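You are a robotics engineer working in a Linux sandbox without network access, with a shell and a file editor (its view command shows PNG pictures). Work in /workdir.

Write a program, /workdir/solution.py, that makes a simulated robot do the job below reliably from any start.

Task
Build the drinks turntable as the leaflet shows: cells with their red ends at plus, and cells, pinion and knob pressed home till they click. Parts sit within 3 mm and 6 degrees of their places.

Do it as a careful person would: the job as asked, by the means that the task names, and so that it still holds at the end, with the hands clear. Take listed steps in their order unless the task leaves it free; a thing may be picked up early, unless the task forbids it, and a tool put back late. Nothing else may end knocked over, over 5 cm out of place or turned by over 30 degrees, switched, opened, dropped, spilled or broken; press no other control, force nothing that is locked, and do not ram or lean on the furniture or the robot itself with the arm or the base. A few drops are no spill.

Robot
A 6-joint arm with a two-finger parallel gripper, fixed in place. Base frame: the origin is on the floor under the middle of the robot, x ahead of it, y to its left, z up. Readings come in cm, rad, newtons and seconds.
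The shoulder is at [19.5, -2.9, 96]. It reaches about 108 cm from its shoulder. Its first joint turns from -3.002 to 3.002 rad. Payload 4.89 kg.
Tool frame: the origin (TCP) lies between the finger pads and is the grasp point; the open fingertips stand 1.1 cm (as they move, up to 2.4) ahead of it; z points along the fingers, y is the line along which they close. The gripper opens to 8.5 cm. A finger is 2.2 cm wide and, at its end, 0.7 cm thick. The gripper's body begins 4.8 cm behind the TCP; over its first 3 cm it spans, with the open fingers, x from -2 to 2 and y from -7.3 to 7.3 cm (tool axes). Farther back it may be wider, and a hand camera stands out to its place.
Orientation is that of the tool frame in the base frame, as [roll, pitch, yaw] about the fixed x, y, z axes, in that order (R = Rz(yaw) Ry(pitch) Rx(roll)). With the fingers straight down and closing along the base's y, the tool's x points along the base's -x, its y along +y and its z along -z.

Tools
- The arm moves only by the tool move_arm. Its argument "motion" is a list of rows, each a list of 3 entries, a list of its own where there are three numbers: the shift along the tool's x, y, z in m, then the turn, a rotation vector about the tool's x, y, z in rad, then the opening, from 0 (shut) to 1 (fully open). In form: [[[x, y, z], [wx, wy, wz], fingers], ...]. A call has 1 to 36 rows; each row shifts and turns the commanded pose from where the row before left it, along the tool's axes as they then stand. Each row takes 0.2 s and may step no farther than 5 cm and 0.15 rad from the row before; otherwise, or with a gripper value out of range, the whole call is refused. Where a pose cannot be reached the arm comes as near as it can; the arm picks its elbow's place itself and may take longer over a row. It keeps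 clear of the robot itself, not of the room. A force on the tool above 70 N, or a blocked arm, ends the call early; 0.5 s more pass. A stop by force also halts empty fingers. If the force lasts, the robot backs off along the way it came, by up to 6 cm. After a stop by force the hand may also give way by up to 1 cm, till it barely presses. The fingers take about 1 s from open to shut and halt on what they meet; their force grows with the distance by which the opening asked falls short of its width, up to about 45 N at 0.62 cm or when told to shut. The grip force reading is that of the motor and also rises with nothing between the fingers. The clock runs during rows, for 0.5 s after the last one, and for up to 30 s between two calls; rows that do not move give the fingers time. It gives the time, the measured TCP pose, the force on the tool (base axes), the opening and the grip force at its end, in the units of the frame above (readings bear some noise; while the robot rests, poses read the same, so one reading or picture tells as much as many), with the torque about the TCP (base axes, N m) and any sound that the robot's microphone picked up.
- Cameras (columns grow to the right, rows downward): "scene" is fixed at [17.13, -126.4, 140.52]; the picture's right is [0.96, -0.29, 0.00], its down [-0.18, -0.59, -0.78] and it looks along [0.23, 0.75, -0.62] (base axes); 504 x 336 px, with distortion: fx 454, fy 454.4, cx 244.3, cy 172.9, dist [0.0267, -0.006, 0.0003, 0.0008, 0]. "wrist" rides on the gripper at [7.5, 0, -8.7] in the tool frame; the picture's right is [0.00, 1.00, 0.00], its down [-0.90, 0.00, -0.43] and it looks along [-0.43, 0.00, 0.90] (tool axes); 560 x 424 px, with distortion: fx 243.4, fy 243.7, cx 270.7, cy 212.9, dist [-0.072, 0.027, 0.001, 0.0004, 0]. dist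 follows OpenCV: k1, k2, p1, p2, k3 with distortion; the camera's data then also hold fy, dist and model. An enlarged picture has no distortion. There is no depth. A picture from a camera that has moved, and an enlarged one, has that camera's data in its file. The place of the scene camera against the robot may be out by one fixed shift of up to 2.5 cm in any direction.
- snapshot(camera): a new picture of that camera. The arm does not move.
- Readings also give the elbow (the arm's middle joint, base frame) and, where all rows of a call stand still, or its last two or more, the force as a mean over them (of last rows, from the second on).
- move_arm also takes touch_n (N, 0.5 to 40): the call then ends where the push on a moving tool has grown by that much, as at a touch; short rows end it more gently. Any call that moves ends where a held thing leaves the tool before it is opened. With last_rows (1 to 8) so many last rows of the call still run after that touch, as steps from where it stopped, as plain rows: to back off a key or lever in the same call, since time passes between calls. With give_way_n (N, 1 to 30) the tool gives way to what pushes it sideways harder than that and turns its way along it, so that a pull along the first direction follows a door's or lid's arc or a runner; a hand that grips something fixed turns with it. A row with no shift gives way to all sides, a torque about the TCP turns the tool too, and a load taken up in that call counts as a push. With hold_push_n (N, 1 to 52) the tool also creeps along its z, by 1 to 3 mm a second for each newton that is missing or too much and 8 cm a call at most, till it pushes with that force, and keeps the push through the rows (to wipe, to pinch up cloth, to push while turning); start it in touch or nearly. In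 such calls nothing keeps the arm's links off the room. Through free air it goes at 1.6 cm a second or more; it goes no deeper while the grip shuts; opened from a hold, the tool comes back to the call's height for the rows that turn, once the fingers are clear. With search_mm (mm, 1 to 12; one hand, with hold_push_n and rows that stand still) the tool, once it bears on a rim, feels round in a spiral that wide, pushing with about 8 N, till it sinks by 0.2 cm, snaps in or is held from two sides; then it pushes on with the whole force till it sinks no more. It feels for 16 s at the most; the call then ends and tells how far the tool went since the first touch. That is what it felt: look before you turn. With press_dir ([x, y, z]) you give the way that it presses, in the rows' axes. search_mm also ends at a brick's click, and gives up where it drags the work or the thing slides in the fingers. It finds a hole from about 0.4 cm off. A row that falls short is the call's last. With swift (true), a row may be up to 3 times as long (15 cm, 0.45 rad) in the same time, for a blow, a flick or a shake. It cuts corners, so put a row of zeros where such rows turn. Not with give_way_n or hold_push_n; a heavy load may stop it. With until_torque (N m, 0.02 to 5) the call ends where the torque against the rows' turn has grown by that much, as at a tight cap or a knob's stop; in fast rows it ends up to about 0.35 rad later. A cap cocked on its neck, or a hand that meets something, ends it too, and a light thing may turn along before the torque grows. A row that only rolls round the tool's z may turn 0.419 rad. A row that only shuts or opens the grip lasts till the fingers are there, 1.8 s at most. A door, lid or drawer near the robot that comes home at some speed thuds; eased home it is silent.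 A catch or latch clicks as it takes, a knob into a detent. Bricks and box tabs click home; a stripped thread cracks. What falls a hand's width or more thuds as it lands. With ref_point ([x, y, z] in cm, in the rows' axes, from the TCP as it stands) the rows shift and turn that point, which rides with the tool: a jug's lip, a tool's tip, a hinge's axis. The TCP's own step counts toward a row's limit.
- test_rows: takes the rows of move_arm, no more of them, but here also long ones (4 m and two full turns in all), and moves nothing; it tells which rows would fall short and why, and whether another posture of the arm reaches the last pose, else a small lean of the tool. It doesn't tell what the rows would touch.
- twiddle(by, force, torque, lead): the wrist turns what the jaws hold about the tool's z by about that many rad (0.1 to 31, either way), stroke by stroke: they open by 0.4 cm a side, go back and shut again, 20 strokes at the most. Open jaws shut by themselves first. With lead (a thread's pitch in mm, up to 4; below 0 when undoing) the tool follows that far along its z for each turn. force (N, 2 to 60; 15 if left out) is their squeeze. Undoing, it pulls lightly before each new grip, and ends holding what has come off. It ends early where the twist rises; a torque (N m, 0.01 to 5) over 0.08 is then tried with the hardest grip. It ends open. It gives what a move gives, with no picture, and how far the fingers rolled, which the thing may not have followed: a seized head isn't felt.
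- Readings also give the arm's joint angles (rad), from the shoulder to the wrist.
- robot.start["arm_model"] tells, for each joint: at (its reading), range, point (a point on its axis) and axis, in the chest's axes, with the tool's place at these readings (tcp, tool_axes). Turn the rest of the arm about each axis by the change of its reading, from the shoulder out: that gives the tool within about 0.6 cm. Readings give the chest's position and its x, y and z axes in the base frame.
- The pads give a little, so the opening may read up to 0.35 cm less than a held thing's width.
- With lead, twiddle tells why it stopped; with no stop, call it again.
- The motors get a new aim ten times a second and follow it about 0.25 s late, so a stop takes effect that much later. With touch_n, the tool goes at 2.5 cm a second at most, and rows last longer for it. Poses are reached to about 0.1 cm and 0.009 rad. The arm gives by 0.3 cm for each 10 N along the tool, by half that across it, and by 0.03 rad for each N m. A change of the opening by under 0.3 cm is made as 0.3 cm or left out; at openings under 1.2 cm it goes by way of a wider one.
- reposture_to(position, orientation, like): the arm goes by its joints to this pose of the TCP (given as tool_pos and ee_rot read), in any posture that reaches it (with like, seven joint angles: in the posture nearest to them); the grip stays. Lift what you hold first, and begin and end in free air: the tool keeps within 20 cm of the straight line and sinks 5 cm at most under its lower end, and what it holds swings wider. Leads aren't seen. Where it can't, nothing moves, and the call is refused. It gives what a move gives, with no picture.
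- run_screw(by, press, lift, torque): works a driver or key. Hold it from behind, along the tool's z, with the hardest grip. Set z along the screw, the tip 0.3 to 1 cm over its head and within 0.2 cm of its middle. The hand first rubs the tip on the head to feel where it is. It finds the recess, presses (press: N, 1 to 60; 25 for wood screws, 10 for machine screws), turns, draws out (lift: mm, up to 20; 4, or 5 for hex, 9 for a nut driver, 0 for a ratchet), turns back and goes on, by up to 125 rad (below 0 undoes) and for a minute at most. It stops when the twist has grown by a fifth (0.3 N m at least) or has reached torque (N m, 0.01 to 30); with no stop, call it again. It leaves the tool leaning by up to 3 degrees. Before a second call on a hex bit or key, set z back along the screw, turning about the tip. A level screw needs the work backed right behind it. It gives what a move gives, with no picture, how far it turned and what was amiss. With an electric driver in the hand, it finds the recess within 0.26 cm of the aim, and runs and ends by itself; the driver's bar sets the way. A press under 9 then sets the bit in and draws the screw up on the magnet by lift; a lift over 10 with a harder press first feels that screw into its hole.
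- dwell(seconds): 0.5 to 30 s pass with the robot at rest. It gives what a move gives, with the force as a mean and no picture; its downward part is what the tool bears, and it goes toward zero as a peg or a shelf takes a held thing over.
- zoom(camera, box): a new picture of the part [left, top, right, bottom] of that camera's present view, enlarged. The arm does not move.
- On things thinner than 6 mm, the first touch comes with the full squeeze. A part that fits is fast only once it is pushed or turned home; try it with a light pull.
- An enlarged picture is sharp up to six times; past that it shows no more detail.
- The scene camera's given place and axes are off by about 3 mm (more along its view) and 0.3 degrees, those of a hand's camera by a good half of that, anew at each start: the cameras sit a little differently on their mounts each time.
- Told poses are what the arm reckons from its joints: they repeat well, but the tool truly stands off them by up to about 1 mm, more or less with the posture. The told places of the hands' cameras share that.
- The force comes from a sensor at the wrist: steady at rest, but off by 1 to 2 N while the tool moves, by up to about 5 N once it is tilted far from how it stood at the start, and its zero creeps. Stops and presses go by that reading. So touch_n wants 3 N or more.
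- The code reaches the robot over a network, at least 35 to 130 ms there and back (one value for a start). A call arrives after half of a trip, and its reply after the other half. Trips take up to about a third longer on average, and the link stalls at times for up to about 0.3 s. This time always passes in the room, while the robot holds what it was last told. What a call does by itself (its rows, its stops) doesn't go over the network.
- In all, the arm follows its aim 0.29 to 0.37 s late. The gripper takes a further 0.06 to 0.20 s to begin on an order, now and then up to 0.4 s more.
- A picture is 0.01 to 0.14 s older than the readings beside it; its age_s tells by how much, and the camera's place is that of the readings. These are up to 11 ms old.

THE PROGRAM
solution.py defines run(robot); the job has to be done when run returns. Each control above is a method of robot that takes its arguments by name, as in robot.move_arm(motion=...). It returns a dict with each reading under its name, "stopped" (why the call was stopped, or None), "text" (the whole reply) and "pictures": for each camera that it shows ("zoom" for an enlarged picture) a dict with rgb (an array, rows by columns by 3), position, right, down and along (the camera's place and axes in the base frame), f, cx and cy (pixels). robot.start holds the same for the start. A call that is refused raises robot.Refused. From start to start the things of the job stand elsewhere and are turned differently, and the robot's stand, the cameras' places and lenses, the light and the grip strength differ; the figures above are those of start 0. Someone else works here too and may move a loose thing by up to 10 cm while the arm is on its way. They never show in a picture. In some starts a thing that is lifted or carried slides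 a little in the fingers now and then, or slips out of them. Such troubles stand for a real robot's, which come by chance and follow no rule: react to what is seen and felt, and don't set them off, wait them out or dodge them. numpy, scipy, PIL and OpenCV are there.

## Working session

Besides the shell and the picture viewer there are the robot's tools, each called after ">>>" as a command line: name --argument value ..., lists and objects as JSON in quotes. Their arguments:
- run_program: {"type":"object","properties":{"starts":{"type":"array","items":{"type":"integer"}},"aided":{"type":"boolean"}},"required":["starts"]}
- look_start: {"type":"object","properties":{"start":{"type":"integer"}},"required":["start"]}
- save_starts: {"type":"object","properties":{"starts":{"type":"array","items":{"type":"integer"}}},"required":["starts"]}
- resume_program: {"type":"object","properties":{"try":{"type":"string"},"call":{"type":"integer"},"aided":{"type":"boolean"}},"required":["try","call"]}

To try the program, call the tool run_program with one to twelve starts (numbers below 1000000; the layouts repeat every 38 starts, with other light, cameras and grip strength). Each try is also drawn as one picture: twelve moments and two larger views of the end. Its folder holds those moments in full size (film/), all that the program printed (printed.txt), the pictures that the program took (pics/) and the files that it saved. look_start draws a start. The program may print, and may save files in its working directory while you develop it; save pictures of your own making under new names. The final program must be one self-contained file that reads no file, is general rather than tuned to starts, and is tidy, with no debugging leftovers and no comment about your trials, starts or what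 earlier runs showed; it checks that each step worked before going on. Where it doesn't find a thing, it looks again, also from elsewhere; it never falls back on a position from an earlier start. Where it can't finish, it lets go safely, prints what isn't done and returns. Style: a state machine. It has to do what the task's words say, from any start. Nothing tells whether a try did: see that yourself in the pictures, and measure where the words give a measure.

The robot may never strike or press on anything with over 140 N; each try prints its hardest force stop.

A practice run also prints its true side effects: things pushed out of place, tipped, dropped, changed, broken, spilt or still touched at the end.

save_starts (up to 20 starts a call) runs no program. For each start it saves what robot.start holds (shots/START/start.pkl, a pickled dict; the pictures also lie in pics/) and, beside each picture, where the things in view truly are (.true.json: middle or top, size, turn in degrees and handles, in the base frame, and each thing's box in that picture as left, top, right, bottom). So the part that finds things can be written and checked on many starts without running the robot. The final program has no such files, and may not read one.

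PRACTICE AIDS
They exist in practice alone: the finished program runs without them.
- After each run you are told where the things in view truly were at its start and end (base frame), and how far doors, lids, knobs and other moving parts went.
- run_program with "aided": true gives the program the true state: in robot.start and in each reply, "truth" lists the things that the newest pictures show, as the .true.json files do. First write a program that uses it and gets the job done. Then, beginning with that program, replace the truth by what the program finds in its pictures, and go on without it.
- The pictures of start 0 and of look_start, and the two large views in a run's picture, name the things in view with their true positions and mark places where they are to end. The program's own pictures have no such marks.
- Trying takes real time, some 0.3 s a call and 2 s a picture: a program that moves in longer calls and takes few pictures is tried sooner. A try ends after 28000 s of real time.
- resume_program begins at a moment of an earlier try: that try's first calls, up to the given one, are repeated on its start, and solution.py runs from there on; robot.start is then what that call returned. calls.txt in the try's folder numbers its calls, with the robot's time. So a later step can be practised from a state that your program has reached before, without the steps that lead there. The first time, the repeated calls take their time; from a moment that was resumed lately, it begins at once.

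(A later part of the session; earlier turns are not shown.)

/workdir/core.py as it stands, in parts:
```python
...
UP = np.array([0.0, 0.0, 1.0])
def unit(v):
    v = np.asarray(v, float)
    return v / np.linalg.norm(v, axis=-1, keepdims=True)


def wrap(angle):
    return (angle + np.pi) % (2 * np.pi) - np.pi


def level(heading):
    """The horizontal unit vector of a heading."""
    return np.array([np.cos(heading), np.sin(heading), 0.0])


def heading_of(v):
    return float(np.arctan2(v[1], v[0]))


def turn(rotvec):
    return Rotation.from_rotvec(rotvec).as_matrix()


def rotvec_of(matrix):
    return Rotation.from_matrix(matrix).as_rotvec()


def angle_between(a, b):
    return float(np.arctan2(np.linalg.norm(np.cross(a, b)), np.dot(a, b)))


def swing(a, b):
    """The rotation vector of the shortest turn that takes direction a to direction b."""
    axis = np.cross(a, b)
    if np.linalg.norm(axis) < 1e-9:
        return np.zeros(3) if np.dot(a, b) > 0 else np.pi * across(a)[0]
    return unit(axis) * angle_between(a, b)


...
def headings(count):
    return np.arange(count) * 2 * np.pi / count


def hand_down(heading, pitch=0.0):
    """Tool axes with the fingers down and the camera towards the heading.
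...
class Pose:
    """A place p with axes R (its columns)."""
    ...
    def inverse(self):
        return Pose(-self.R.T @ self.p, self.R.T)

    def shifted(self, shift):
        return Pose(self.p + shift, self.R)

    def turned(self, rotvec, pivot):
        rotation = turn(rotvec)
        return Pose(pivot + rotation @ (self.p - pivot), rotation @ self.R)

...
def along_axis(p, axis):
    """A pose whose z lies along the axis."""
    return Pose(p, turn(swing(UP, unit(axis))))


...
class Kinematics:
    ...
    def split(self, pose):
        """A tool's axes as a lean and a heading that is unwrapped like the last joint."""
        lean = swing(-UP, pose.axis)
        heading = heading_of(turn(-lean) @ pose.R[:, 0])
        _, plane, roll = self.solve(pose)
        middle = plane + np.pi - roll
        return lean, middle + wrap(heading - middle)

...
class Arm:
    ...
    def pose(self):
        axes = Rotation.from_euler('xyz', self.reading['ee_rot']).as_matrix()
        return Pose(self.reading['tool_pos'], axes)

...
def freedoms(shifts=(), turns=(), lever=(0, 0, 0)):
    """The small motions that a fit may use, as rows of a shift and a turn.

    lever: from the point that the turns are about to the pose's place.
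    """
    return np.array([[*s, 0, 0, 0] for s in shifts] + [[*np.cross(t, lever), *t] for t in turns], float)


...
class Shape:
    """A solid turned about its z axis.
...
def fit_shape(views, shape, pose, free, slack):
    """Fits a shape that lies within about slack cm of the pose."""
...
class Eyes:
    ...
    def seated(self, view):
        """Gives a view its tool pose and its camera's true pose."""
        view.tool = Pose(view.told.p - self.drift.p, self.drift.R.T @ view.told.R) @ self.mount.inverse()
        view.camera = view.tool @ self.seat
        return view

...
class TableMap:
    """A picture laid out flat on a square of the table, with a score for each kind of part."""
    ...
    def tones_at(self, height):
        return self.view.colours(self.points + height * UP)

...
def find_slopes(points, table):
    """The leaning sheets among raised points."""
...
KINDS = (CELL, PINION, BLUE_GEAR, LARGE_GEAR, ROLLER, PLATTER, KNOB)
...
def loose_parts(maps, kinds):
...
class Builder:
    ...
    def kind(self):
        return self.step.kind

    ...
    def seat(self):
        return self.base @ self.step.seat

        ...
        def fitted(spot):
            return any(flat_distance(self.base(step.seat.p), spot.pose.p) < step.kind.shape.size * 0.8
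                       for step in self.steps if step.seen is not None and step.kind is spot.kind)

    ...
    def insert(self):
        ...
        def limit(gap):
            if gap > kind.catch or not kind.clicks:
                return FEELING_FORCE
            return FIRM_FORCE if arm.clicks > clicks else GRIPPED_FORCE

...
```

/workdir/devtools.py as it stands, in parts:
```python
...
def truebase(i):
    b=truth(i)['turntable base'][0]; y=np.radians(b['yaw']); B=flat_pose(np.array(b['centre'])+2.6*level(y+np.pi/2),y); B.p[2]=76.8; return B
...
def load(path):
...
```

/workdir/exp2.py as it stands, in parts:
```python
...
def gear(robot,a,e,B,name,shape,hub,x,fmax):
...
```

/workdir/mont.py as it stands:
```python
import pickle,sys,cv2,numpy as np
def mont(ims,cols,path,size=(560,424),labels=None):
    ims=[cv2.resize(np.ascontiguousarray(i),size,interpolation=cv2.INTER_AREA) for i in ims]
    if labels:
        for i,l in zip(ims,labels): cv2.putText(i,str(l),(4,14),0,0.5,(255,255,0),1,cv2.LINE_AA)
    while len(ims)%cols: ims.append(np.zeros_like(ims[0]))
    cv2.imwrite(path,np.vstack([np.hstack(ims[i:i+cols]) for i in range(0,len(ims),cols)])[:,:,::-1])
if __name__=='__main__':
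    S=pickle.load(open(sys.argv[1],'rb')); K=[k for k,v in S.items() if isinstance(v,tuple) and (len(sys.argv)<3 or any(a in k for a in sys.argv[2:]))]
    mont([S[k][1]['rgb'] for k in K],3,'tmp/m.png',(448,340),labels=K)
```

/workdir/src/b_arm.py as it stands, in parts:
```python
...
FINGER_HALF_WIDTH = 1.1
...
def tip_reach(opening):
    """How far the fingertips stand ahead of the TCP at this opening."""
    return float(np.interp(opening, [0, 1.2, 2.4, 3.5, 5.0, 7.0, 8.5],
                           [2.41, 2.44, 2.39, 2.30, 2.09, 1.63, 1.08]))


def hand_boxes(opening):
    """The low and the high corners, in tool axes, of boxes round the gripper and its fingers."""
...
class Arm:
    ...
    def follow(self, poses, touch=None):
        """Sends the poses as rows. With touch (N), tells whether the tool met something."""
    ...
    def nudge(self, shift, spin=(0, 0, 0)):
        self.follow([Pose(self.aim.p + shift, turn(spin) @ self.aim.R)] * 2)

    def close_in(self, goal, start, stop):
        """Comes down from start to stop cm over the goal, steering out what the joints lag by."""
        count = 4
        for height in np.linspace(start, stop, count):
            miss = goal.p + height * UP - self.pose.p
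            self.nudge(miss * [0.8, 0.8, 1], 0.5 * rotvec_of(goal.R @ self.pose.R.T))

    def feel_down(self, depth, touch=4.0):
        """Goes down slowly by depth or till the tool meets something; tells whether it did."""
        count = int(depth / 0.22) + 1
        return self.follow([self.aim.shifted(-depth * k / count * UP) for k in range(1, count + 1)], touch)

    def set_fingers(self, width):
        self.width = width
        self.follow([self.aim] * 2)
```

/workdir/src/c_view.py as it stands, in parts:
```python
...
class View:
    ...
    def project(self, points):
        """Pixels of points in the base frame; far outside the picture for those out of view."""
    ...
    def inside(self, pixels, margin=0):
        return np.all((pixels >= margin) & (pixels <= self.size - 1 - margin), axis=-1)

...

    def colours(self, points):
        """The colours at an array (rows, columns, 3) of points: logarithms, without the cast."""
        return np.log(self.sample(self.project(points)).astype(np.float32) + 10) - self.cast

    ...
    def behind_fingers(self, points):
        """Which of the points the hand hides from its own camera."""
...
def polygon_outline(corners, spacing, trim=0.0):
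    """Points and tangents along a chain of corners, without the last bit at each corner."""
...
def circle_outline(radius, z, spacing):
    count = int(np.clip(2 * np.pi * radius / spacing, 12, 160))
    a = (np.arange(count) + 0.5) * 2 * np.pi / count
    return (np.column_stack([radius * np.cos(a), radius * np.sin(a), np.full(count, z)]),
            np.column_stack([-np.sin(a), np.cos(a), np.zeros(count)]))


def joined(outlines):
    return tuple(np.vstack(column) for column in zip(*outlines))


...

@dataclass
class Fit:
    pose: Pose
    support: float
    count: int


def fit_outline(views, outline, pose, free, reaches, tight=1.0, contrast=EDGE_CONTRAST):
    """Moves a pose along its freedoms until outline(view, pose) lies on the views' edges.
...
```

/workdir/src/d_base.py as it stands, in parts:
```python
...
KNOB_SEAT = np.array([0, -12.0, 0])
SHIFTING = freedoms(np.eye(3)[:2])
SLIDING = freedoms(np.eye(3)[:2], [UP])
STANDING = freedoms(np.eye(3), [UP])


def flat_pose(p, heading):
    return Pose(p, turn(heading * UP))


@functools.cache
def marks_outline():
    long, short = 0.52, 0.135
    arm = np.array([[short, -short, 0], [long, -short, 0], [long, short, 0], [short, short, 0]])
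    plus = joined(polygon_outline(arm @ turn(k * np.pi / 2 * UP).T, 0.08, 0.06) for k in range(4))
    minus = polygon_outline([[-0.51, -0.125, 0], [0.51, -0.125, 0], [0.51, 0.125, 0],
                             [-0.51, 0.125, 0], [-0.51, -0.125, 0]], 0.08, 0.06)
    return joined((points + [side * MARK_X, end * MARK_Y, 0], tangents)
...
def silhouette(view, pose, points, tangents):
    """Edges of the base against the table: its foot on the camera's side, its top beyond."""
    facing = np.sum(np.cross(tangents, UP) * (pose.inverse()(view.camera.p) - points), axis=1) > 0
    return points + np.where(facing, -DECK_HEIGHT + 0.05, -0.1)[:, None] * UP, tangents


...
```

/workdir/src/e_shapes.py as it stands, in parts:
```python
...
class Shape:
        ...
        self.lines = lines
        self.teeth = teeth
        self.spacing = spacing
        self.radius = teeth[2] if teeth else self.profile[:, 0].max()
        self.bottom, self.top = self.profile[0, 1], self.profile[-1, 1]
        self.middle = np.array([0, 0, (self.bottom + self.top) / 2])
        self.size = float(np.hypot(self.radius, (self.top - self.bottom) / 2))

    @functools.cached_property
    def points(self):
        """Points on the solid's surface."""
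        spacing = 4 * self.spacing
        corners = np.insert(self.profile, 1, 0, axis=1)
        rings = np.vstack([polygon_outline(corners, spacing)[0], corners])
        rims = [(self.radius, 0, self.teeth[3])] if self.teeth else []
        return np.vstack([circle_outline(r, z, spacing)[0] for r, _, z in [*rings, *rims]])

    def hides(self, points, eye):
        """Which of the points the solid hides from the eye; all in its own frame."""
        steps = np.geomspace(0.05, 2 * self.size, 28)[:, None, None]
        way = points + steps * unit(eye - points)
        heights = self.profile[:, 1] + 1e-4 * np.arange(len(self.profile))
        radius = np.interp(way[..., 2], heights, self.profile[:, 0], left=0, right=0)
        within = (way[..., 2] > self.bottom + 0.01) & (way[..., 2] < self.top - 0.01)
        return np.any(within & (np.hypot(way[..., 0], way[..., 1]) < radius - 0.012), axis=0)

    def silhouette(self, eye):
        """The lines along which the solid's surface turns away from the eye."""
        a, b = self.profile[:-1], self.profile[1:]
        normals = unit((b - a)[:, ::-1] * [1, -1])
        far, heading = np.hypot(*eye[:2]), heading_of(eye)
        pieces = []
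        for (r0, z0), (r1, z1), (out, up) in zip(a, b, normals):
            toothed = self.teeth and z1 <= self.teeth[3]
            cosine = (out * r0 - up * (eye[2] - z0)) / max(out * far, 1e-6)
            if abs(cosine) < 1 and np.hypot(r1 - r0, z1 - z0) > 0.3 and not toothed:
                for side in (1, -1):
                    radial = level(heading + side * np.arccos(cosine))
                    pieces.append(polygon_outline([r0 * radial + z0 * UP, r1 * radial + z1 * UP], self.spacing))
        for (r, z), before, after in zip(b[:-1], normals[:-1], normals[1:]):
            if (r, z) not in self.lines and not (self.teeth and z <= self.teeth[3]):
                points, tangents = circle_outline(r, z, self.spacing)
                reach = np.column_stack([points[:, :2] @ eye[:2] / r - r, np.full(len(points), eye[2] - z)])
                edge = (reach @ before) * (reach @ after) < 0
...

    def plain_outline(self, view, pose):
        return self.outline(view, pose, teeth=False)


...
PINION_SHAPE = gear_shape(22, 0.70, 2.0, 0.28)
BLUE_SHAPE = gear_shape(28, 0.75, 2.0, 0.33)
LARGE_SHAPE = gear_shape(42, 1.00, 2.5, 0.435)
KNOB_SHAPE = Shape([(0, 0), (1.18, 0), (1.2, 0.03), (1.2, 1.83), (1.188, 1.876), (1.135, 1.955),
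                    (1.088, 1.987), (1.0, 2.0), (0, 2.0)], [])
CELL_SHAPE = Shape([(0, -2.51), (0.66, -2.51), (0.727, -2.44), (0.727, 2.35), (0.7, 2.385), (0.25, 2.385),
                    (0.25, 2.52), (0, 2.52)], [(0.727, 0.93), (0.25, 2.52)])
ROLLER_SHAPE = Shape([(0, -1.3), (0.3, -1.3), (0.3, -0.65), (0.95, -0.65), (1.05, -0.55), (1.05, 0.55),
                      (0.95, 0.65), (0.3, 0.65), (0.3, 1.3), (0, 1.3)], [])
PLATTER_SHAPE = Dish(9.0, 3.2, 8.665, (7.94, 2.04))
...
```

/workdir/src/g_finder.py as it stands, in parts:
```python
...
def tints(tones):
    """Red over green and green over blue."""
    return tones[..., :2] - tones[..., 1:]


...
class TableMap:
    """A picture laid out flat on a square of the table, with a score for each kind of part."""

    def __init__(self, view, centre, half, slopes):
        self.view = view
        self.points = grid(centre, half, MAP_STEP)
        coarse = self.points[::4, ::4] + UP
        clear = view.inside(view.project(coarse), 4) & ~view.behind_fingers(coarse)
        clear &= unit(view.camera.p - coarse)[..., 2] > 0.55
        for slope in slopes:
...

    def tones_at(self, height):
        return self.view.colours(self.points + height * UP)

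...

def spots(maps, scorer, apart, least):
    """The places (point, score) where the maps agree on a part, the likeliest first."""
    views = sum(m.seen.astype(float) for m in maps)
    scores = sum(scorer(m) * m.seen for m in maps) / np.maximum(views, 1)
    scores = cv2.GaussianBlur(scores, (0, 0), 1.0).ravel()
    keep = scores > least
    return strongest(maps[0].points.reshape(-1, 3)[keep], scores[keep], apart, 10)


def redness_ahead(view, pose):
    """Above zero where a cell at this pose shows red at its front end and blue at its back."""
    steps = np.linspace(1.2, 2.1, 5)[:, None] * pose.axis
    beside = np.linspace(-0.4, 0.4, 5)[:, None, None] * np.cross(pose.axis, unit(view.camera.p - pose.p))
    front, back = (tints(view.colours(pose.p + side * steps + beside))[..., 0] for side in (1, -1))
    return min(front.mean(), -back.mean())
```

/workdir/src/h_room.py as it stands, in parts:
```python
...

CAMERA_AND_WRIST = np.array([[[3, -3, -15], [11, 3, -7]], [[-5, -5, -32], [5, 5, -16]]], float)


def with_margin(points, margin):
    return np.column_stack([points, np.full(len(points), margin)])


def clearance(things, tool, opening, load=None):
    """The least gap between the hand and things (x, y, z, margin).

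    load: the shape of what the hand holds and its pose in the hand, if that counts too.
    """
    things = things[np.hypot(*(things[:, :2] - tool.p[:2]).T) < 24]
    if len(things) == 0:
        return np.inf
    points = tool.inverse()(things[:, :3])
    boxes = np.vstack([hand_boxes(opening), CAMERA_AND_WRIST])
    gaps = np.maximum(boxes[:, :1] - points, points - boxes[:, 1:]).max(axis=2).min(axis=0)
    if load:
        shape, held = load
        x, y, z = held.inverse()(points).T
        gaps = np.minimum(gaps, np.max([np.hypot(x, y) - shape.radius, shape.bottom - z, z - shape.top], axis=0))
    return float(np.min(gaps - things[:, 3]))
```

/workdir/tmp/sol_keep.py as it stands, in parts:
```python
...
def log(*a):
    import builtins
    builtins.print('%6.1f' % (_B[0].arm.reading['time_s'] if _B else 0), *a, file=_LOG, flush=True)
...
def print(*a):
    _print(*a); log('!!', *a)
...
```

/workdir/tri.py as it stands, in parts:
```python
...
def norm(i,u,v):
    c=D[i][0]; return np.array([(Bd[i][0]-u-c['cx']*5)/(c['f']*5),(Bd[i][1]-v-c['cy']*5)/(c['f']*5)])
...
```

```bash
cd /workdir; grep -A26 "identify knob" runs/022_start10/log.txt | cut -c1-140; sed -n 2p runs/022_start13/log.txt | cut -c1-200; grep "identify cell" runs/022_start13/log.txt; cat > tmp/v4.py <<'P'
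import sys,glob,re; sys.path.insert(0,'/workdir')
import numpy as np
np.set_printoptions(suppress=True,precision=3,linewidth=150)
num=lambda s:np.array([float(x) for x in re.findall(r'-?\d+\.?\d*(?:e[-+]\d+)?',s)])
D={}
for d in glob.glob('runs/02[02]_start*'):
    for l in open(d+'/log.txt'):
        w=l.split()
        if w[1]=='identify': kind=w[2]; first=True
        if w[1]=='in' and first:
            first=False
            p,a,was=map(num,re.findall(r'\[(.*?)\]',l)[:3]); los=was-[7.5,0,-8.7]; los/=np.linalg.norm(los); up=np.cross([0,1,0],los)
            dd=p-was; D.setdefault(kind,[]).append([dd@los,dd@up,dd[1],p[1]])
for k,v in D.items(): v=np.array(v); print(k,len(v),'los,perp,y,absy mean',v.mean(0),'sd',v.std(0))
P
python3 tmp/v4.py
```

```text
 615.4 identify knob [ 31.9 -73.8  74.1] 0.8 (array([ 32.  , -73.8 ,  73.95]), 0.94, 111)
 615.4 grasp 0.1 [ 32.  -73.8  76.9] [ 0.  0. -1.] 3.7
 619.4 hover [ 32.02 -73.86  73.95] 0.73 [ 32.   -73.8   74.09] [0. 0. 1.] 1.0
 626.9 down False [-0.06  0.02  0.02]
 628.6 grip 2.36 33.4
 634.3 confirm [0.012 0.005 0.   ] 0.94 78
 634.3 in hand [ 6.e-03 -1.e-03  3.e+00] [ 0.  0. -1.] was [-0.047  0.035  3.014] 0.93 76
 640.9 entry [ 0.1  -0.02  1.27] [ 0.  0. -1.]
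 643.2    gap 1.04 [-1.2  0.8  2.6] 3
 644.4    gap 0.97 [-0.7  1.6  5.7] 3
 645.5    gap 0.97 [-1.1  2.7  9.4] 3
 646.6 inserted 0.97 False
 646.6 !! knob, insert: the part stops 1.0 cm above its seat
 650.1 confirm [-0.014  0.042  0.   ] 0.87 78
 650.1 in hand [ 0.073 -0.     2.922] [ 0.  0. -1.] was [ 6.e-03 -1.e-03  3.e+00] 0.95 75
 656.7 entry [-0.05  0.07  1.24] [ 0.  0. -1.]
 657.9    gap 1.11 [-0.8 -0.8  3.3] 3
 659.0    gap 1.07 [-1.2 -0.2  5. ] 3
 660.1    gap 0.68 [-2.3 -1.5  0.4] 3
 661.3    gap 0.65 [-2.5 -3.5  1.1] 3
 663.6    gap 0.26 [-1.1 -0.2  2.4] 3
 664.8    gap 0.18 [-2.1 -0.1  5.2] 3
 665.9    gap 0.16 [-2.7 -1.   7.7] 3
 667.0    gap 0.07 [-2.9  2.7 11.4] 4
 668.2    gap 0.07 [-3.1  1.3 13. ] 4
 669.3    gap 0.07 [-3.7  2.  16.9] 4
 670.5 inserted 0.07 True
  50.0 survey [(array([ 67., -61.,  74.]), array([-19.,   0.]), array([29., 33.]))] [('cell', 0.81), ('cell', 0.78), ('brass pinion', 0.8), ('blue gear', 0.81), ('large gear', 0.79), ('large gear', 0.
  58.0 identify cell [ 42.9 -43.3  75.1] 0.91 (array([ 42.99, -43.46,  74.  ]), 0.73, 172)
 113.3 identify cell [ 51.3 -25.7  75.1] 0.88 (array([ 51.29, -25.77,  74.58]), 0.84, 170)
 130.7 identify cell [ 51.3 -25.8  75.1] 0.89 (array([ 51.27, -25.74,  74.59]), 0.86, 170)
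 147.8 identify cell [ 51.3 -25.8  75.1] 0.9 (array([ 51.27, -25.75,  74.6 ]), 0.83, 170)
cell 29 los,perp,y,absy mean [-0.003 -0.009 -0.012 -0.002] sd [0.078 0.026 0.046 0.018]
brass 14 los,perp,y,absy mean [ 0.018 -0.005  0.004  0.   ] sd [0.054 0.018 0.034 0.021]
blue 14 los,perp,y,absy mean [ 0.021  0.005  0.004 -0.   ] sd [0.049 0.018 0.042 0.018]
large 14 los,perp,y,absy mean [-0.016  0.     0.005 -0.002] sd [0.046 0.017 0.046 0.019]
roller 56 los,perp,y,absy mean [-0.007 -0.001 -0.001 -0.001] sd [0.054 0.02  0.043 0.019]
platter 14 los,perp,y,absy mean [ 0.085  0.003 -0.052  6.204] sd [0.103 0.164 0.091 6.09 ]
knob 13 los,perp,y,absy mean [-0.073  0.    -0.007 -0.001] sd [0.063 0.039 0.044 0.017]
```

```bash
cd /workdir; sed -n 2p runs/022_start13/log.txt; cat > tmp/v5.py <<'P'
import sys; sys.path.insert(0,'/workdir')
from devtools import *
np.set_printoptions(suppress=True,precision=1,linewidth=150)
K=load('runs/022_start13/save.pkl')
k=[k for k in K if k[0]=='survey'][0]; views,raised=k[2],k[3]
maps=[TableMap(v,np.array([51.5,-54.5,74.]),46,find_slopes(raised,74)) for v in views]
for s in loose_parts(maps,KINDS):
    if s.score>.4: print(s.kind.name,s.pose.p,round(s.score,2),end='; ')
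hi=raised[raised[:,2]>79]; print(hi[np.hypot(hi[:,0]-51.3,hi[:,1]+25.7)<16])
ids=[k for k in K if k[0]=='identify']
mont([views[2].rgb,views[4].rgb,ids[1][2].rgb],3,'tmp/m.png')
P
python3 tmp/v5.py
```

```text
  50.0 survey [(array([ 67., -61.,  74.]), array([-19.,   0.]), array([29., 33.]))] [('cell', 0.81), ('cell', 0.78), ('brass pinion', 0.8), ('blue gear', 0.81), ('large gear', 0.79), ('large gear', 0.48), ('roller', 0.81), ('roller', 0.8), ('roller', 0.79), ('roller', 0.76), ('platter', 0.71), ('knob', 0.92)]
cell [ 42.9 -43.3  75. ] 0.81; cell [ 51.1 -25.5  75. ] 0.78; brass pinion [ 30.1 -45.5  74. ] 0.8; brass pinion [58.9 -8.5 74. ] 0.7; blue gear [ 32.7 -57.9  74. ] 0.82; blue gear [ 41.9 -43.3  74. ] 0.41; large gear [ 30.3 -35.5  74. ] 0.81; large gear [ 48.3 -24.5  74. ] 0.48; large gear [  89.1 -100.5   74. ] 0.46; roller [ 52.9 -38.9  75.3] 0.81; roller [ 58.5 -38.9  75.3] 0.8; roller [ 47.1 -38.9  75.3] 0.8; roller [ 41.7 -39.1  75.3] 0.76; platter [ 53.7 -81.3  74. ] 0.71; knob [ 38.5 -68.5  74. ] 0.92; []
```

View /workdir/tmp/m.png

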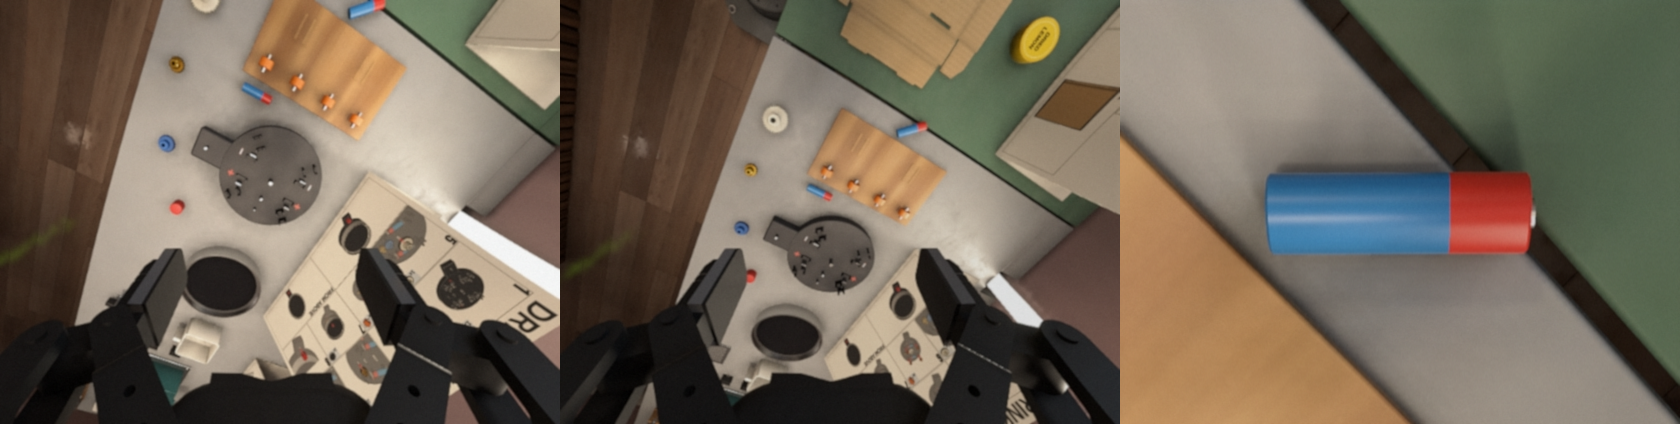

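```bash
cd /workdir; cat > tmp/v6.py <<'P'
import sys,glob; sys.path.insert(0,'/workdir')
from devtools import *
np.set_printoptions(suppress=True,precision=3,linewidth=150)
D=[]
for d in sorted(glob.glob('runs/02[02]_start*')):
    K=[k for k in load(d+'/save.pkl') if k[1]=='knob']
    if not K: continue
    g=lambda t:[k for k in K if k[0]==t][0]
    D.append((g('identify'),g('hover'),g('hand')))
for R,f,h in ((1.2,0.2,2.0),(1.206,0.2,2.0),(1.206,0.25,2.0),(1.2,0.25,2.0),(1.2,0.3,2.0),(1.206,0.3,2.0),(1.2,0.15,2.0)):
    a=np.radians([0,22.5,45,67.5,90])
    S=Shape([(0,0),(R-.02,0),(R,.03)]+[(R-f+f*np.cos(t),h-f+f*np.sin(t)) for t in a]+[(0,h)],[])
    o=[]
    for i,hv,hd in D:
        two=fit_shape(hv[2],S,hv[3],freedoms(np.eye(3)),0.1)
        one=fit_shape([i[2]],S,two.pose,freedoms(np.eye(3)),0.1)
        hh=fit_shape([hd[2]],S,hd[3],freedoms(np.eye(3)),0.1)
        los=unit(hd[4].p-hd[2].camera.p)
        o.append([two.pose.p[2]-74,two.support,one.pose.p[2]-74,one.support,(hh.pose.p-hd[4].p)@los,hh.support])
    print(R,f,np.mean(o,0),np.std(o,0)[[0,2,4]])
P
python3 tmp/v6.py
cat > tmp/v7.py <<'P'
import sys,glob; sys.path.insert(0,'/workdir')
from devtools import *
ims=[]
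for s in (1,5,12,13,11,8):
    K=load(f'runs/022_start{s}/save.pkl')
    k=[k for k in K if k[0]=='survey'][0]; views,raised=k[2],k[3]
    B=truebase(s); c=B.p-2.8*UP
    maps=[TableMap(v,c,46,find_slopes(raised,74)) for v in views]
    E=[]
    for m in maps:
        t=cv2.GaussianBlur(m.tones_at(0),(0,0),1.2)
        e=cv2.morphologyEx(t,cv2.MORPH_GRADIENT,np.ones((5,5),np.uint8)).max(axis=2)
        E.append(e*m.seen)
    n=sum(m.seen.astype(float) for m in maps)
    e=np.where(n>0,sum(E)/np.maximum(n,1),1)
    col=sum(np.exp(m.tones_at(0))*m.seen[...,None] for m in maps)/np.maximum(n,1)[...,None]
    col=np.clip(col,0,255).astype(np.uint8); col[e>0.12]=(255,0,255); col[(e>0.08)&(e<=0.12)]=(0,255,0)
    ims.append(col)
mont(ims,3,'tmp/m.png',(460,460))
P
python3 tmp/v7.py
```

```text
Traceback (most recent call last):
  File "/workdir/tmp/v6.py", line 9, in <module>
    D.append((g('identify'),g('hover'),g('hand')))
                                       ~^^^^^^^^
  File "/workdir/tmp/v6.py", line 8, in <lambda>
    g=lambda t:[k for k in K if k[0]==t][0]
               ~~~~~~~~~~~~~~~~~~~~~~~~~^^^
IndexError: list index out of range
```

View /workdir/tmp/m.png

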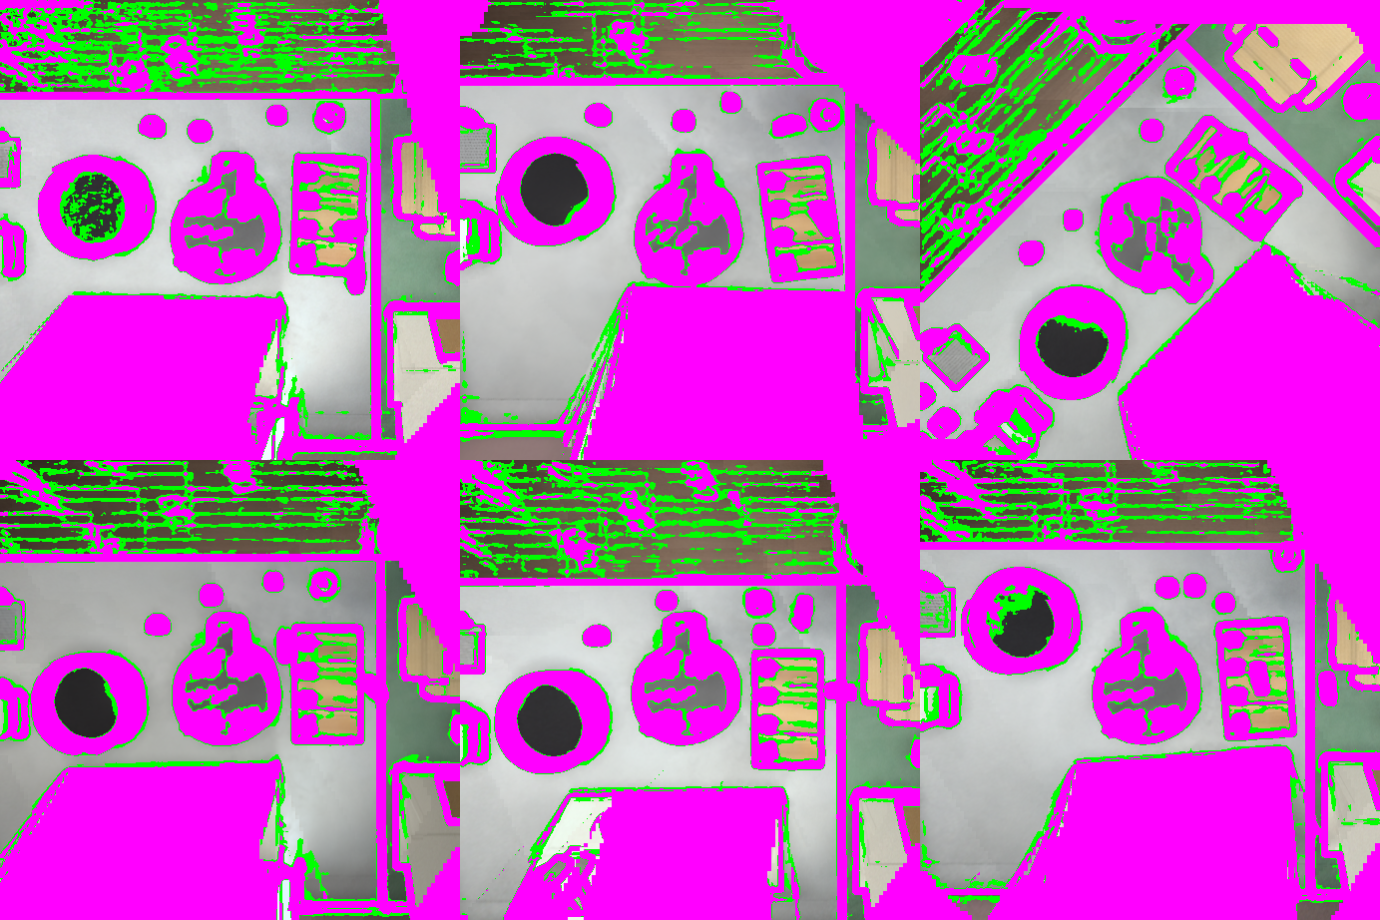

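```bash
cd /workdir; sed -i "s/    if not K: continue/    if not [k for k in K if k[0]=='hand']: continue/" tmp/v6.py; python3 tmp/v6.py
```

```text
1.2 0.2 [ 0.018  0.985 -0.097  0.938 -0.088  0.853] [0.062 0.064 0.063]
1.206 0.2 [-0.009  0.993 -0.198  0.937 -0.044  0.876] [0.06  0.064 0.063]
1.206 0.25 [ 0.033  0.988 -0.149  0.915 -0.132  0.882] [0.061 0.063 0.063]
1.2 0.25 [ 0.057  0.984 -0.048  0.92  -0.178  0.863] [0.062 0.062 0.062]
1.2 0.3 [ 0.092  0.972  0.001  0.89  -0.264  0.851] [0.065 0.061 0.063]
1.206 0.3 [ 0.074  0.987 -0.099  0.884 -0.221  0.845] [0.063 0.062 0.062]
1.2 0.15 [-0.023  0.995 -0.147  0.951 -0.001  0.844] [0.062 0.064 0.065]
```

```bash
cd /workdir; cp -r src src_v1; python3 - <<'P'
s=open('src/e_shapes.py').read()
a=s.index('KNOB_SHAPE = '); b=s.index('CELL_SHAPE = ')
s=s[:a]+'''KNOB_SHAPE = Shape([(0, 0), (1.18, 0), (1.2, 0.03), (1.2, 1.85), (1.189, 1.907), (1.156, 1.956),
                    (1.107, 1.989), (1.05, 2.0), (0, 2.0)], [(0.32, 0)])
'''+s[b:]
a=s.index('    @functools.cached_property\n    def teeth_outline'); b=s.index('    def plain_outline')
s=s[:a]+'''    @functools.cached_property
    def teeth_outline(self):
        """The teeth's edges on the gear's upper face, and their tips on its lower face."""
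        count, root, tip, height = self.teeth
        next_root = turn(2 * np.pi / count * UP) @ [root, -0.075, height]
        tooth = [polygon_outline([[root, -0.075, height], [tip, -0.04, height], [tip, 0.04, height],
                                  [root, 0.075, height], next_root], 1.0),
                 polygon_outline([[tip, -0.04, 0], [tip, 0.04, 0]], 1.0)]
        points, tangents = joined(tooth)
        turns = [turn(heading * UP) for heading in headings(count)]
        return joined((points @ t.T, tangents @ t.T) for t in turns)

    def outline(self, view, pose, teeth=True):
        """The visible lines of the solid, as points and tangents in its own frame."""
        eye = pose.inverse()(view.camera.p)
        pieces = self.silhouette(eye) + [circle_outline(r, z, self.spacing) for r, z in self.lines]
        if self.teeth and teeth:
            points, tangents = self.teeth_outline
            facing = np.sum(unit(points[:, :2]) * unit(eye - points)[:, :2], axis=1)
            shown = (points[:, 2] > 0) | (facing > 0.25)
            if eye[2] < 0:
                points = points * [1, 1, -1] + self.teeth[3] * UP
            pieces.append((points[shown], tangents[shown]))
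        points, tangents = joined(pieces)
        shown = ~self.hides(points, eye)
        return points[shown], tangents[shown]

'''+s[b:]
open('src/e_shapes.py','w').write(s)

s=open('src/g_finder.py').read()
a=s.index('    """A picture laid out flat'); b=s.index('    def tones_at')
s=s[:a]+'''    """A picture laid out flat on a grid of points on the ground, with a score for each kind of part.

    hides(points, eye) tells which points something stands in front of.
    """

    def __init__(self, view, points, hides):
        self.view, self.points = view, points
        coarse = points[::4, ::4] + UP
        clear = view.inside(view.project(coarse), 4) & ~view.behind_fingers(coarse)
        clear &= (unit(view.camera.p - coarse)[..., 2] > 0.55) & ~hides(coarse, view.camera.p)
        clear = cv2.erode(clear.astype(np.uint8), np.ones((3, 3), np.uint8))
        self.seen = np.kron(clear, np.ones((4, 4)))[:len(points), :len(points)] > 0
        self.tint = tints(self.tones_at(1.1))

'''+s[b:]
s=s.replace('''

def spots(maps, scorer, apart, least):
    """The places (point, score) where the maps agree on a part, the likeliest first."""
    views = sum(m.seen.astype(float) for m in maps)
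    scores = sum(scorer(m) * m.seen for m in maps) / np.maximum(views, 1)
    scores = cv2.GaussianBlur(scores, (0, 0), 1.0).ravel()
''','''
    def plainness(self):
        """One on bare ground, below zero at an edge."""
        tones = cv2.GaussianBlur(self.tones_at(0), (0, 0), 1.2)
        return 1 - cv2.morphologyEx(tones, cv2.MORPH_GRADIENT, np.ones((5, 5), np.uint8)).max(axis=2) / 0.1


def mean_score(maps, scorer):
    """A score averaged over the maps that show each point; zero where none does."""
    return sum(scorer(m) * m.seen for m in maps) / np.maximum(sum(m.seen.astype(float) for m in maps), 1)


def spots(maps, scorer, apart, least):
    """The places (point, score) where the maps agree on a part, the likeliest first."""
    scores = cv2.GaussianBlur(mean_score(maps, scorer), (0, 0), 1.0).ravel()
''')
open('src/g_finder.py','w').write(s)

s=open('src/h_room.py').read()
a=s.index('CAMERA_AND_WRIST')
s=s[:a]+'''def with_margin(points, margin):
    return np.column_stack([points, np.full(len(points), margin)])


class Hand:
    """The gripper at some opening, with its camera and, if it counts, what it holds (shape, pose)."""

    CAMERA_AND_WRIST = np.array([[[3, -3, -15], [11, 3, -7]], [[-5, -5, -32], [5, 5, -16]]], float)

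    def __init__(self, opening, load=None):
        self.boxes = np.vstack([hand_boxes(opening), self.CAMERA_AND_WRIST])
        self.load = load
        corners = [corner for low, high in self.boxes for corner in itertools.product(*zip(low, high))]
        self.hull = np.vstack([corners] + ([load[1](load[0].points)] if load else []))

    def hang(self, axes):
        """How far below the TCP the hand ends when the tool has these axes."""
        return float(-np.min(self.hull @ axes[2]))

    def clearance(self, things, tool):
        """The least gap between the hand and things (x, y, z, margin)."""
        things = things[np.hypot(*(things[:, :2] - tool.p[:2]).T) < 24 + 12 * np.hypot(*tool.axis[:2])]
        if len(things) == 0:
            return np.inf
        points = tool.inverse()(things[:, :3])
        gaps = np.maximum(self.boxes[:, :1] - points, points - self.boxes[:, 1:]).max(axis=2).min(axis=0)
        if self.load:
            shape, held = self.load
            x, y, z = held.inverse()(points).T
            beyond = [np.hypot(x, y) - shape.radius, shape.bottom - z, z - shape.top]
            gaps = np.minimum(gaps, np.max(beyond, axis=0))
        return float(np.min(gaps - things[:, 3]))
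'''
open('src/h_room.py','w').write(s)

s=open('src/c_view.py').read()
s=s.replace('''    def colours(self, points):''','''    def seen_from(self, frame):
        """The same picture with its poses given in another frame."""
        view = copy.copy(self)
        view.camera, view.tool = frame.inverse() @ self.camera, frame.inverse() @ self.tool
        return view

    def colours(self, points):''')
open('src/c_view.py','w').write(s)

s=open('src/b_arm.py').read()
a=s.index('    def close_in'); b=s.index('    def feel_down')
s=s[:a]+'''    def close_in(self, goal, start, stop):
        """Comes down from start to stop cm over the goal, steering out what the joints lag by."""
        for turn_no, height in enumerate([*np.linspace(start, stop, 4), stop, stop, stop]):
            miss = goal.p + height * UP - self.pose.p
            if turn_no >= 4 and np.hypot(*miss[:2]) < 0.06:
                break
            self.nudge(miss * [0.8, 0.8, 1], 0.5 * rotvec_of(goal.R @ self.pose.R.T))

'''+s[b:]
s=s.replace('''        self.follow([self.aim] * 2)
''','''        self.follow([self.aim] * 2)

    def push_down(self, floor, limit):
        """Lowers the tool in small steps, giving way to side forces, till it pushes with limit(gap).

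        floor: the tool's height with the part home. Returns the gap that is left to it.
        """
        zero = self.force
        for _ in range(60):
            gap, push = self.pose.p[2] - floor, self.force - zero
            if abs(push).max() > 2: log('   gap %.2f' % gap, push.round(1), self.clicks)
            if push[2] > limit(gap) or gap < -0.35:
                break
            side = np.sign(push[:2]) * np.maximum(np.abs(push[:2]) - 1, 0)
            self.nudge(np.r_[np.clip(0.012 * side, -0.06, 0.06), -0.18 if push[2] < 14 else -0.25])
        if push[2] > 3:
            self.nudge((self.pose.p[2] - self.aim.p[2]) * UP)
        return gap
''')
open('src/b_arm.py','w').write(s)
P
cat > src/i_parts.py <<'P'
# ---------------------------------------------------------------- the kinds of part and their seats

LEANS = (0, 0.1, -0.1, 0.2, -0.2)
PITCHES = (0, 0.15, -0.15, 0.3, -0.3, 0.5, -0.5, 0.7, 0.9)


@dataclass
class Grasp:
    """A tool pose at which to shut the fingers, the part's width there and the room left beside it."""

    tool: Pose
    width: float
    room: float = 1.3

    @property
    def opening(self):
        return self.width + self.room


def pinch(tips, axes, width):
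    """The grasp whose shut fingertips come to a point."""
    return Grasp(Pose(tips - axes[:, 2] * tip_reach(width), axes), width)


@dataclass(eq=False)
class Kind:
    """A kind of part.

    width: its thickness between the fingers. tips: where on it the fingertips go.
    entry: how far above its seat it first meets the base. catch: from how far above
    its seat it may need a push. clicks: whether it has to be pressed home.
    """

    name: str
    shape: Shape
    scorer: object
    width: float
    tips: float
    entry: float
    catch: float = 0.3
    clicks: bool = False

    pace = 3.0
    rooms = (1.3, 0.7)
    tilts = (0, 0.4, 0.8)

    def resting(self, ground, axis):
        """The pose in which the part, with its axis so, rests over a point of the ground."""
        pose = along_axis(np.zeros(3), axis)
        middle, lowest = pose(self.shape.middle), pose(self.shape.points)[:, 2].min()
        return pose.shifted(ground - [middle[0], middle[1], lowest])

    def odd_guesses(self, ground):
        """Poses in which the part may have come to rest after a fall."""
        usual = self.guesses(ground)[0].axis
        slants = [angle_between(usual, UP) + tilt for tilt in self.tilts]
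        return [self.resting(ground, np.cos(slant) * UP + np.sin(slant) * level(heading))
                for slant in slants for heading in headings(1 + int(24 * abs(np.sin(slant))))]

    def sections(self):
        """The places on its axis at which the part is at its widest."""
        return [self.shape.teeth[3] / 2 if self.shape.teeth else self.shape.middle[2]]

    def rough_grasps(self, part):
        """Pinches across the part's widest section, however it lies: enough to lay it down anew."""
        width, ground = 2 * self.shape.radius, part(self.shape.points)[:, 2].min()
        sideways = level(heading_of(part.axis) + np.pi / 2)
        for spin, pitch, section in itertools.product(headings(24), PITCHES, self.sections()):
            y = turn(spin * part.axis) @ sideways
            axes = hand_down(heading_of(y) + np.pi / 2) @ turn([-np.arcsin(y[2]), 0, 0]) @ turn([0, pitch, 0])
            centre = part([0, 0, section])
            corner = FINGER_HALF_WIDTH * abs(axes[2, 0]) + (width / 2 + 1.4) * abs(y[2])
            past = min(0.5, (centre[2] - ground - corner - 0.15) / abs(axes[2, 2]))
            if abs(y[2]) < 0.3 and past > 0.15:
                yield pinch(centre + past * axes[:, 2], axes, width)

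    def aligned(self, axes, held, seat):
        """The tool pose, with axes near the given ones, that puts the held part in the seat."""
        axis = axes @ held.axis
        axes = turn(swing(axis, seat.axis * np.sign(axis @ seat.axis))) @ axes
        return Pose(seat.p - axes @ held.p, axes)

    def held_by(self, tool, part):
        """The part's pose in the hand once the fingers have shut."""
        return tool.inverse() @ part

    def pads(self, tool):
        return tool([0, 0, tip_reach(self.width) - 0.5])

    def fit_in_hand(self, view, pose):
        fit = fit_shape([view], self.shape, pose, SHIFTING_FREELY, 0.2)
        tilted = fit_shape([view], self.shape, fit.pose, freedoms(np.eye(3), [view.tool.R[:, 1]]), 0.1)
        return tilted if tilted.support > fit.support + 0.1 else fit

    def right_way_round(self, view, pose):
        return True


class Standing(Kind):
    """Stands on its foot and goes onto an upright shaft."""

    tilts = (0, 0.3, 0.6, 1.0, 1.57, 2.1, 2.7, np.pi)

    def guesses(self, ground):
        return [Pose(ground)]

    def misfit(self, axis):
        """How far an axis is from the way the part should lie to be taken to its seat."""
        return angle_between(axis, UP)

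    def grasps(self, part):
        """The grasps with which the part could be seated."""
        if self.misfit(part.axis) < 0.6:
            for heading, pitch in itertools.product(headings(24), LEANS):
                tips = part.p + part.axis * (self.tips + FINGER_HALF_WIDTH * abs(pitch))
                yield pinch(tips, turn(swing(UP, part.axis)) @ hand_down(heading, pitch), self.width)

    def places(self, held, seat):
        """The tool poses that put the held part in the seat."""
        return [self.aligned(hand_down(heading), held, seat) for heading in headings(24)]


class Capped(Standing):
    """A knob, whose ends differ only by the bore in its foot."""

    def right_way_round(self, view, pose):
        eye = pose.inverse()(view.camera.p)
        if eye[2] < self.shape.top + 0.2 * np.linalg.norm(eye):
            return True
        rings = np.array([[radius * level(h) + self.shape.top * UP for h in headings(12)] for radius in (0.2, 0.6)])
        middle, round_it = view.colours(pose(rings))[..., 0]
        return np.quantile(middle, 0.3) > np.median(round_it) - 0.3


class Rimmed(Standing):
    """A wide dish that is pinched by its rim, with one fingertip down on its floor."""

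    pace = 1.5
    rooms = (1.0,)
    tilts = (0, 0.15, 0.3, 0.45)

    def grasps(self, part):
        radius, upright = self.shape.radius - self.width / 2, turn(swing(UP, part.axis))
        for heading, side, lean in itertools.product(headings(36), (1, -1), np.arange(0, 0.2, 0.03)):
            axes = turn(lean * level(heading + np.pi / 2)) @ hand_down(heading + side * np.pi / 2)
            yield pinch(part.p + upright @ (radius * level(heading) + self.tips * UP), upright @ axes, self.width)

    def rough_grasps(self, part):
        return []

    def held_by(self, tool, part):
        pads = self.pads(tool)
        sag = 0.035 * unit(np.cross(UP, part.p - pads))
        return tool.inverse() @ part.turned(swing(part.axis, -tool.axis) + sag, pads)

    def fit_in_hand(self, view, pose):
        """Follows the mat's dark edge first, with the dish hinged between the fingers."""
        shape, pads, (x, y, z) = self.shape, self.pads(view.tool), view.tool.R.T
        fits = []
        for guess in (pose.turned(sag * x, pads) for sag in (0, 0.03, -0.03)):
            for shifts, turns, reaches in (([], [x, z], [12, 6]), ([z], [x, y, z], [6, 3])):
                free = freedoms(shifts, turns, guess.p - pads)
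                guess = fit_outline([view], shape.mat_outline, guess, free, reaches, contrast=0.06).pose
            fits.append(fit_outline([view], shape.outline, guess, freedoms(np.eye(3), [x, y]), [3, 3, 2, 2]))
        return best_fit(fits)


class Lying(Kind):
    """Lies on its side and is pinched across its middle."""

    offsets = (0, 0.35, -0.35)
    directions = (1, -1)

    def guesses(self, ground):
        return [self.resting(ground + 0.3 * UP, level(heading))
                for heading in headings(48)[:48 // len(self.directions)]]

    def misfit(self, axis):
        return abs(angle_between(axis, UP) - np.pi / 2)

    def grasps(self, part):
        for side, roll, pitch, offset in itertools.product((1, -1), LEANS, LEANS, self.offsets):
            x = side * part.axis
            axes = hand_down(heading_of(x), np.arcsin(x[2])) @ turn([roll, 0, 0]) @ turn([0, pitch, 0])
            yield pinch(part.p + offset * part.axis + self.tips * axes[:, 2], axes, self.width)

    def places(self, held, seat):
        side = np.sign(held.axis[0])
        return [self.aligned(hand_down(heading_of(side * direction * seat.axis)), held, seat)
                .turned(roll * seat.axis, seat.p) for direction in self.directions for roll in LEANS]


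class Polarised(Lying):
    """A cell, which goes in only one way round."""

    offsets = (0,)
    directions = (1,)
    tilts = (0, 0.3, -0.3, 0.6, -0.6)

    def sections(self):
        return [0, 0.7, -0.7, 1.4, -1.4, 2.1, -2.1, 2.7, -2.7]

    def right_way_round(self, view, pose):
        return redness_ahead(view, pose) > 0.05


CELL = Polarised('cell', CELL_SHAPE, TableMap.cell, width=1.45, tips=0.45, entry=1.35, catch=0.85, clicks=True)
PINION = Standing('pinion', PINION_SHAPE, TableMap.pinion, width=1.4, tips=1.0, entry=1.2, catch=0.45, clicks=True)
BLUE_GEAR = Standing('blue gear', BLUE_SHAPE, TableMap.blue_gear, width=1.5, tips=1.0, entry=1.4)
LARGE_GEAR = Standing('large gear', LARGE_SHAPE, TableMap.large_gear, width=2.0, tips=1.1, entry=1.95)
ROLLER = Lying('roller', ROLLER_SHAPE, TableMap.roller, width=2.1, tips=0.55, entry=1.55)
PLATTER = Rimmed('platter', PLATTER_SHAPE, TableMap.platter, width=0.34, tips=2.0, entry=1.8, catch=0.35)
KNOB = Capped('knob', KNOB_SHAPE, TableMap.knob, width=2.4, tips=0.6, entry=1.1, catch=0.45, clicks=True)


@dataclass(eq=False)
class Step:
    """One part to be fitted. The seat, and the pose in which it was seen there, are in the base's frame."""

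    kind: Kind
    seat: Pose
    seen: Pose = None
    clicked: bool = False
    setbacks: int = 0


def leaflet_steps():
    cells = [Step(CELL, along_axis([0, y, 1.05], [1, 0, 0])) for y in (4.7, -4.7)]
    gears = [Step(kind, Pose([x, 0, 0])) for kind, x in ((PINION, 6.0), (BLUE_GEAR, 3.5), (LARGE_GEAR, 0))]
    rollers = [Step(ROLLER, along_axis(6.8 * level(h) + 1.6 * UP, level(h))) for h in headings(4) + np.pi / 4]
    return cells + gears + rollers + [Step(PLATTER, Pose([0, 0, 1.0])), Step(KNOB, Pose(KNOB_SEAT))]


def meshing_turn(gear, pose, mate, mate_pose):
    """The least turn about the upright that brings a gear's teeth between those of its mate."""
    line = heading_of(pose.p - mate_pose.p)
    phase = (mate_pose.heading - line) * mate.teeth[0] + (pose.heading - line - np.pi) * gear.teeth[0]
    return wrap(np.pi - phase) / gear.teeth[0]
P
python3 - <<'P'
s=open('/workdir/src/d_base.py').read()
s=s.replace('''SHIFTING = freedoms(np.eye(3)[:2])
SLIDING = freedoms(np.eye(3)[:2], [UP])
STANDING = freedoms(np.eye(3), [UP])
''','')
open('/workdir/src/d_base.py','w').write(s)
s=open('/workdir/src/c_view.py').read()
s=s.replace('''@dataclass
class Fit:
    pose: Pose
    support: float
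    count: int
''','''SHIFTING = freedoms(np.eye(3)[:2])
SHIFTING_FREELY = freedoms(np.eye(3))
SLIDING = freedoms(np.eye(3)[:2], [UP])
STANDING = freedoms(np.eye(3), [UP])


@dataclass
class Fit:
    pose: Pose
    support: float
    count: int


def best_fit(fits):
    return max(fits, key=lambda fit: fit.support, default=Fit(None, 0.0, 0))
''')
open('/workdir/src/c_view.py','w').write(s)
P
```

```text
(no output)
```

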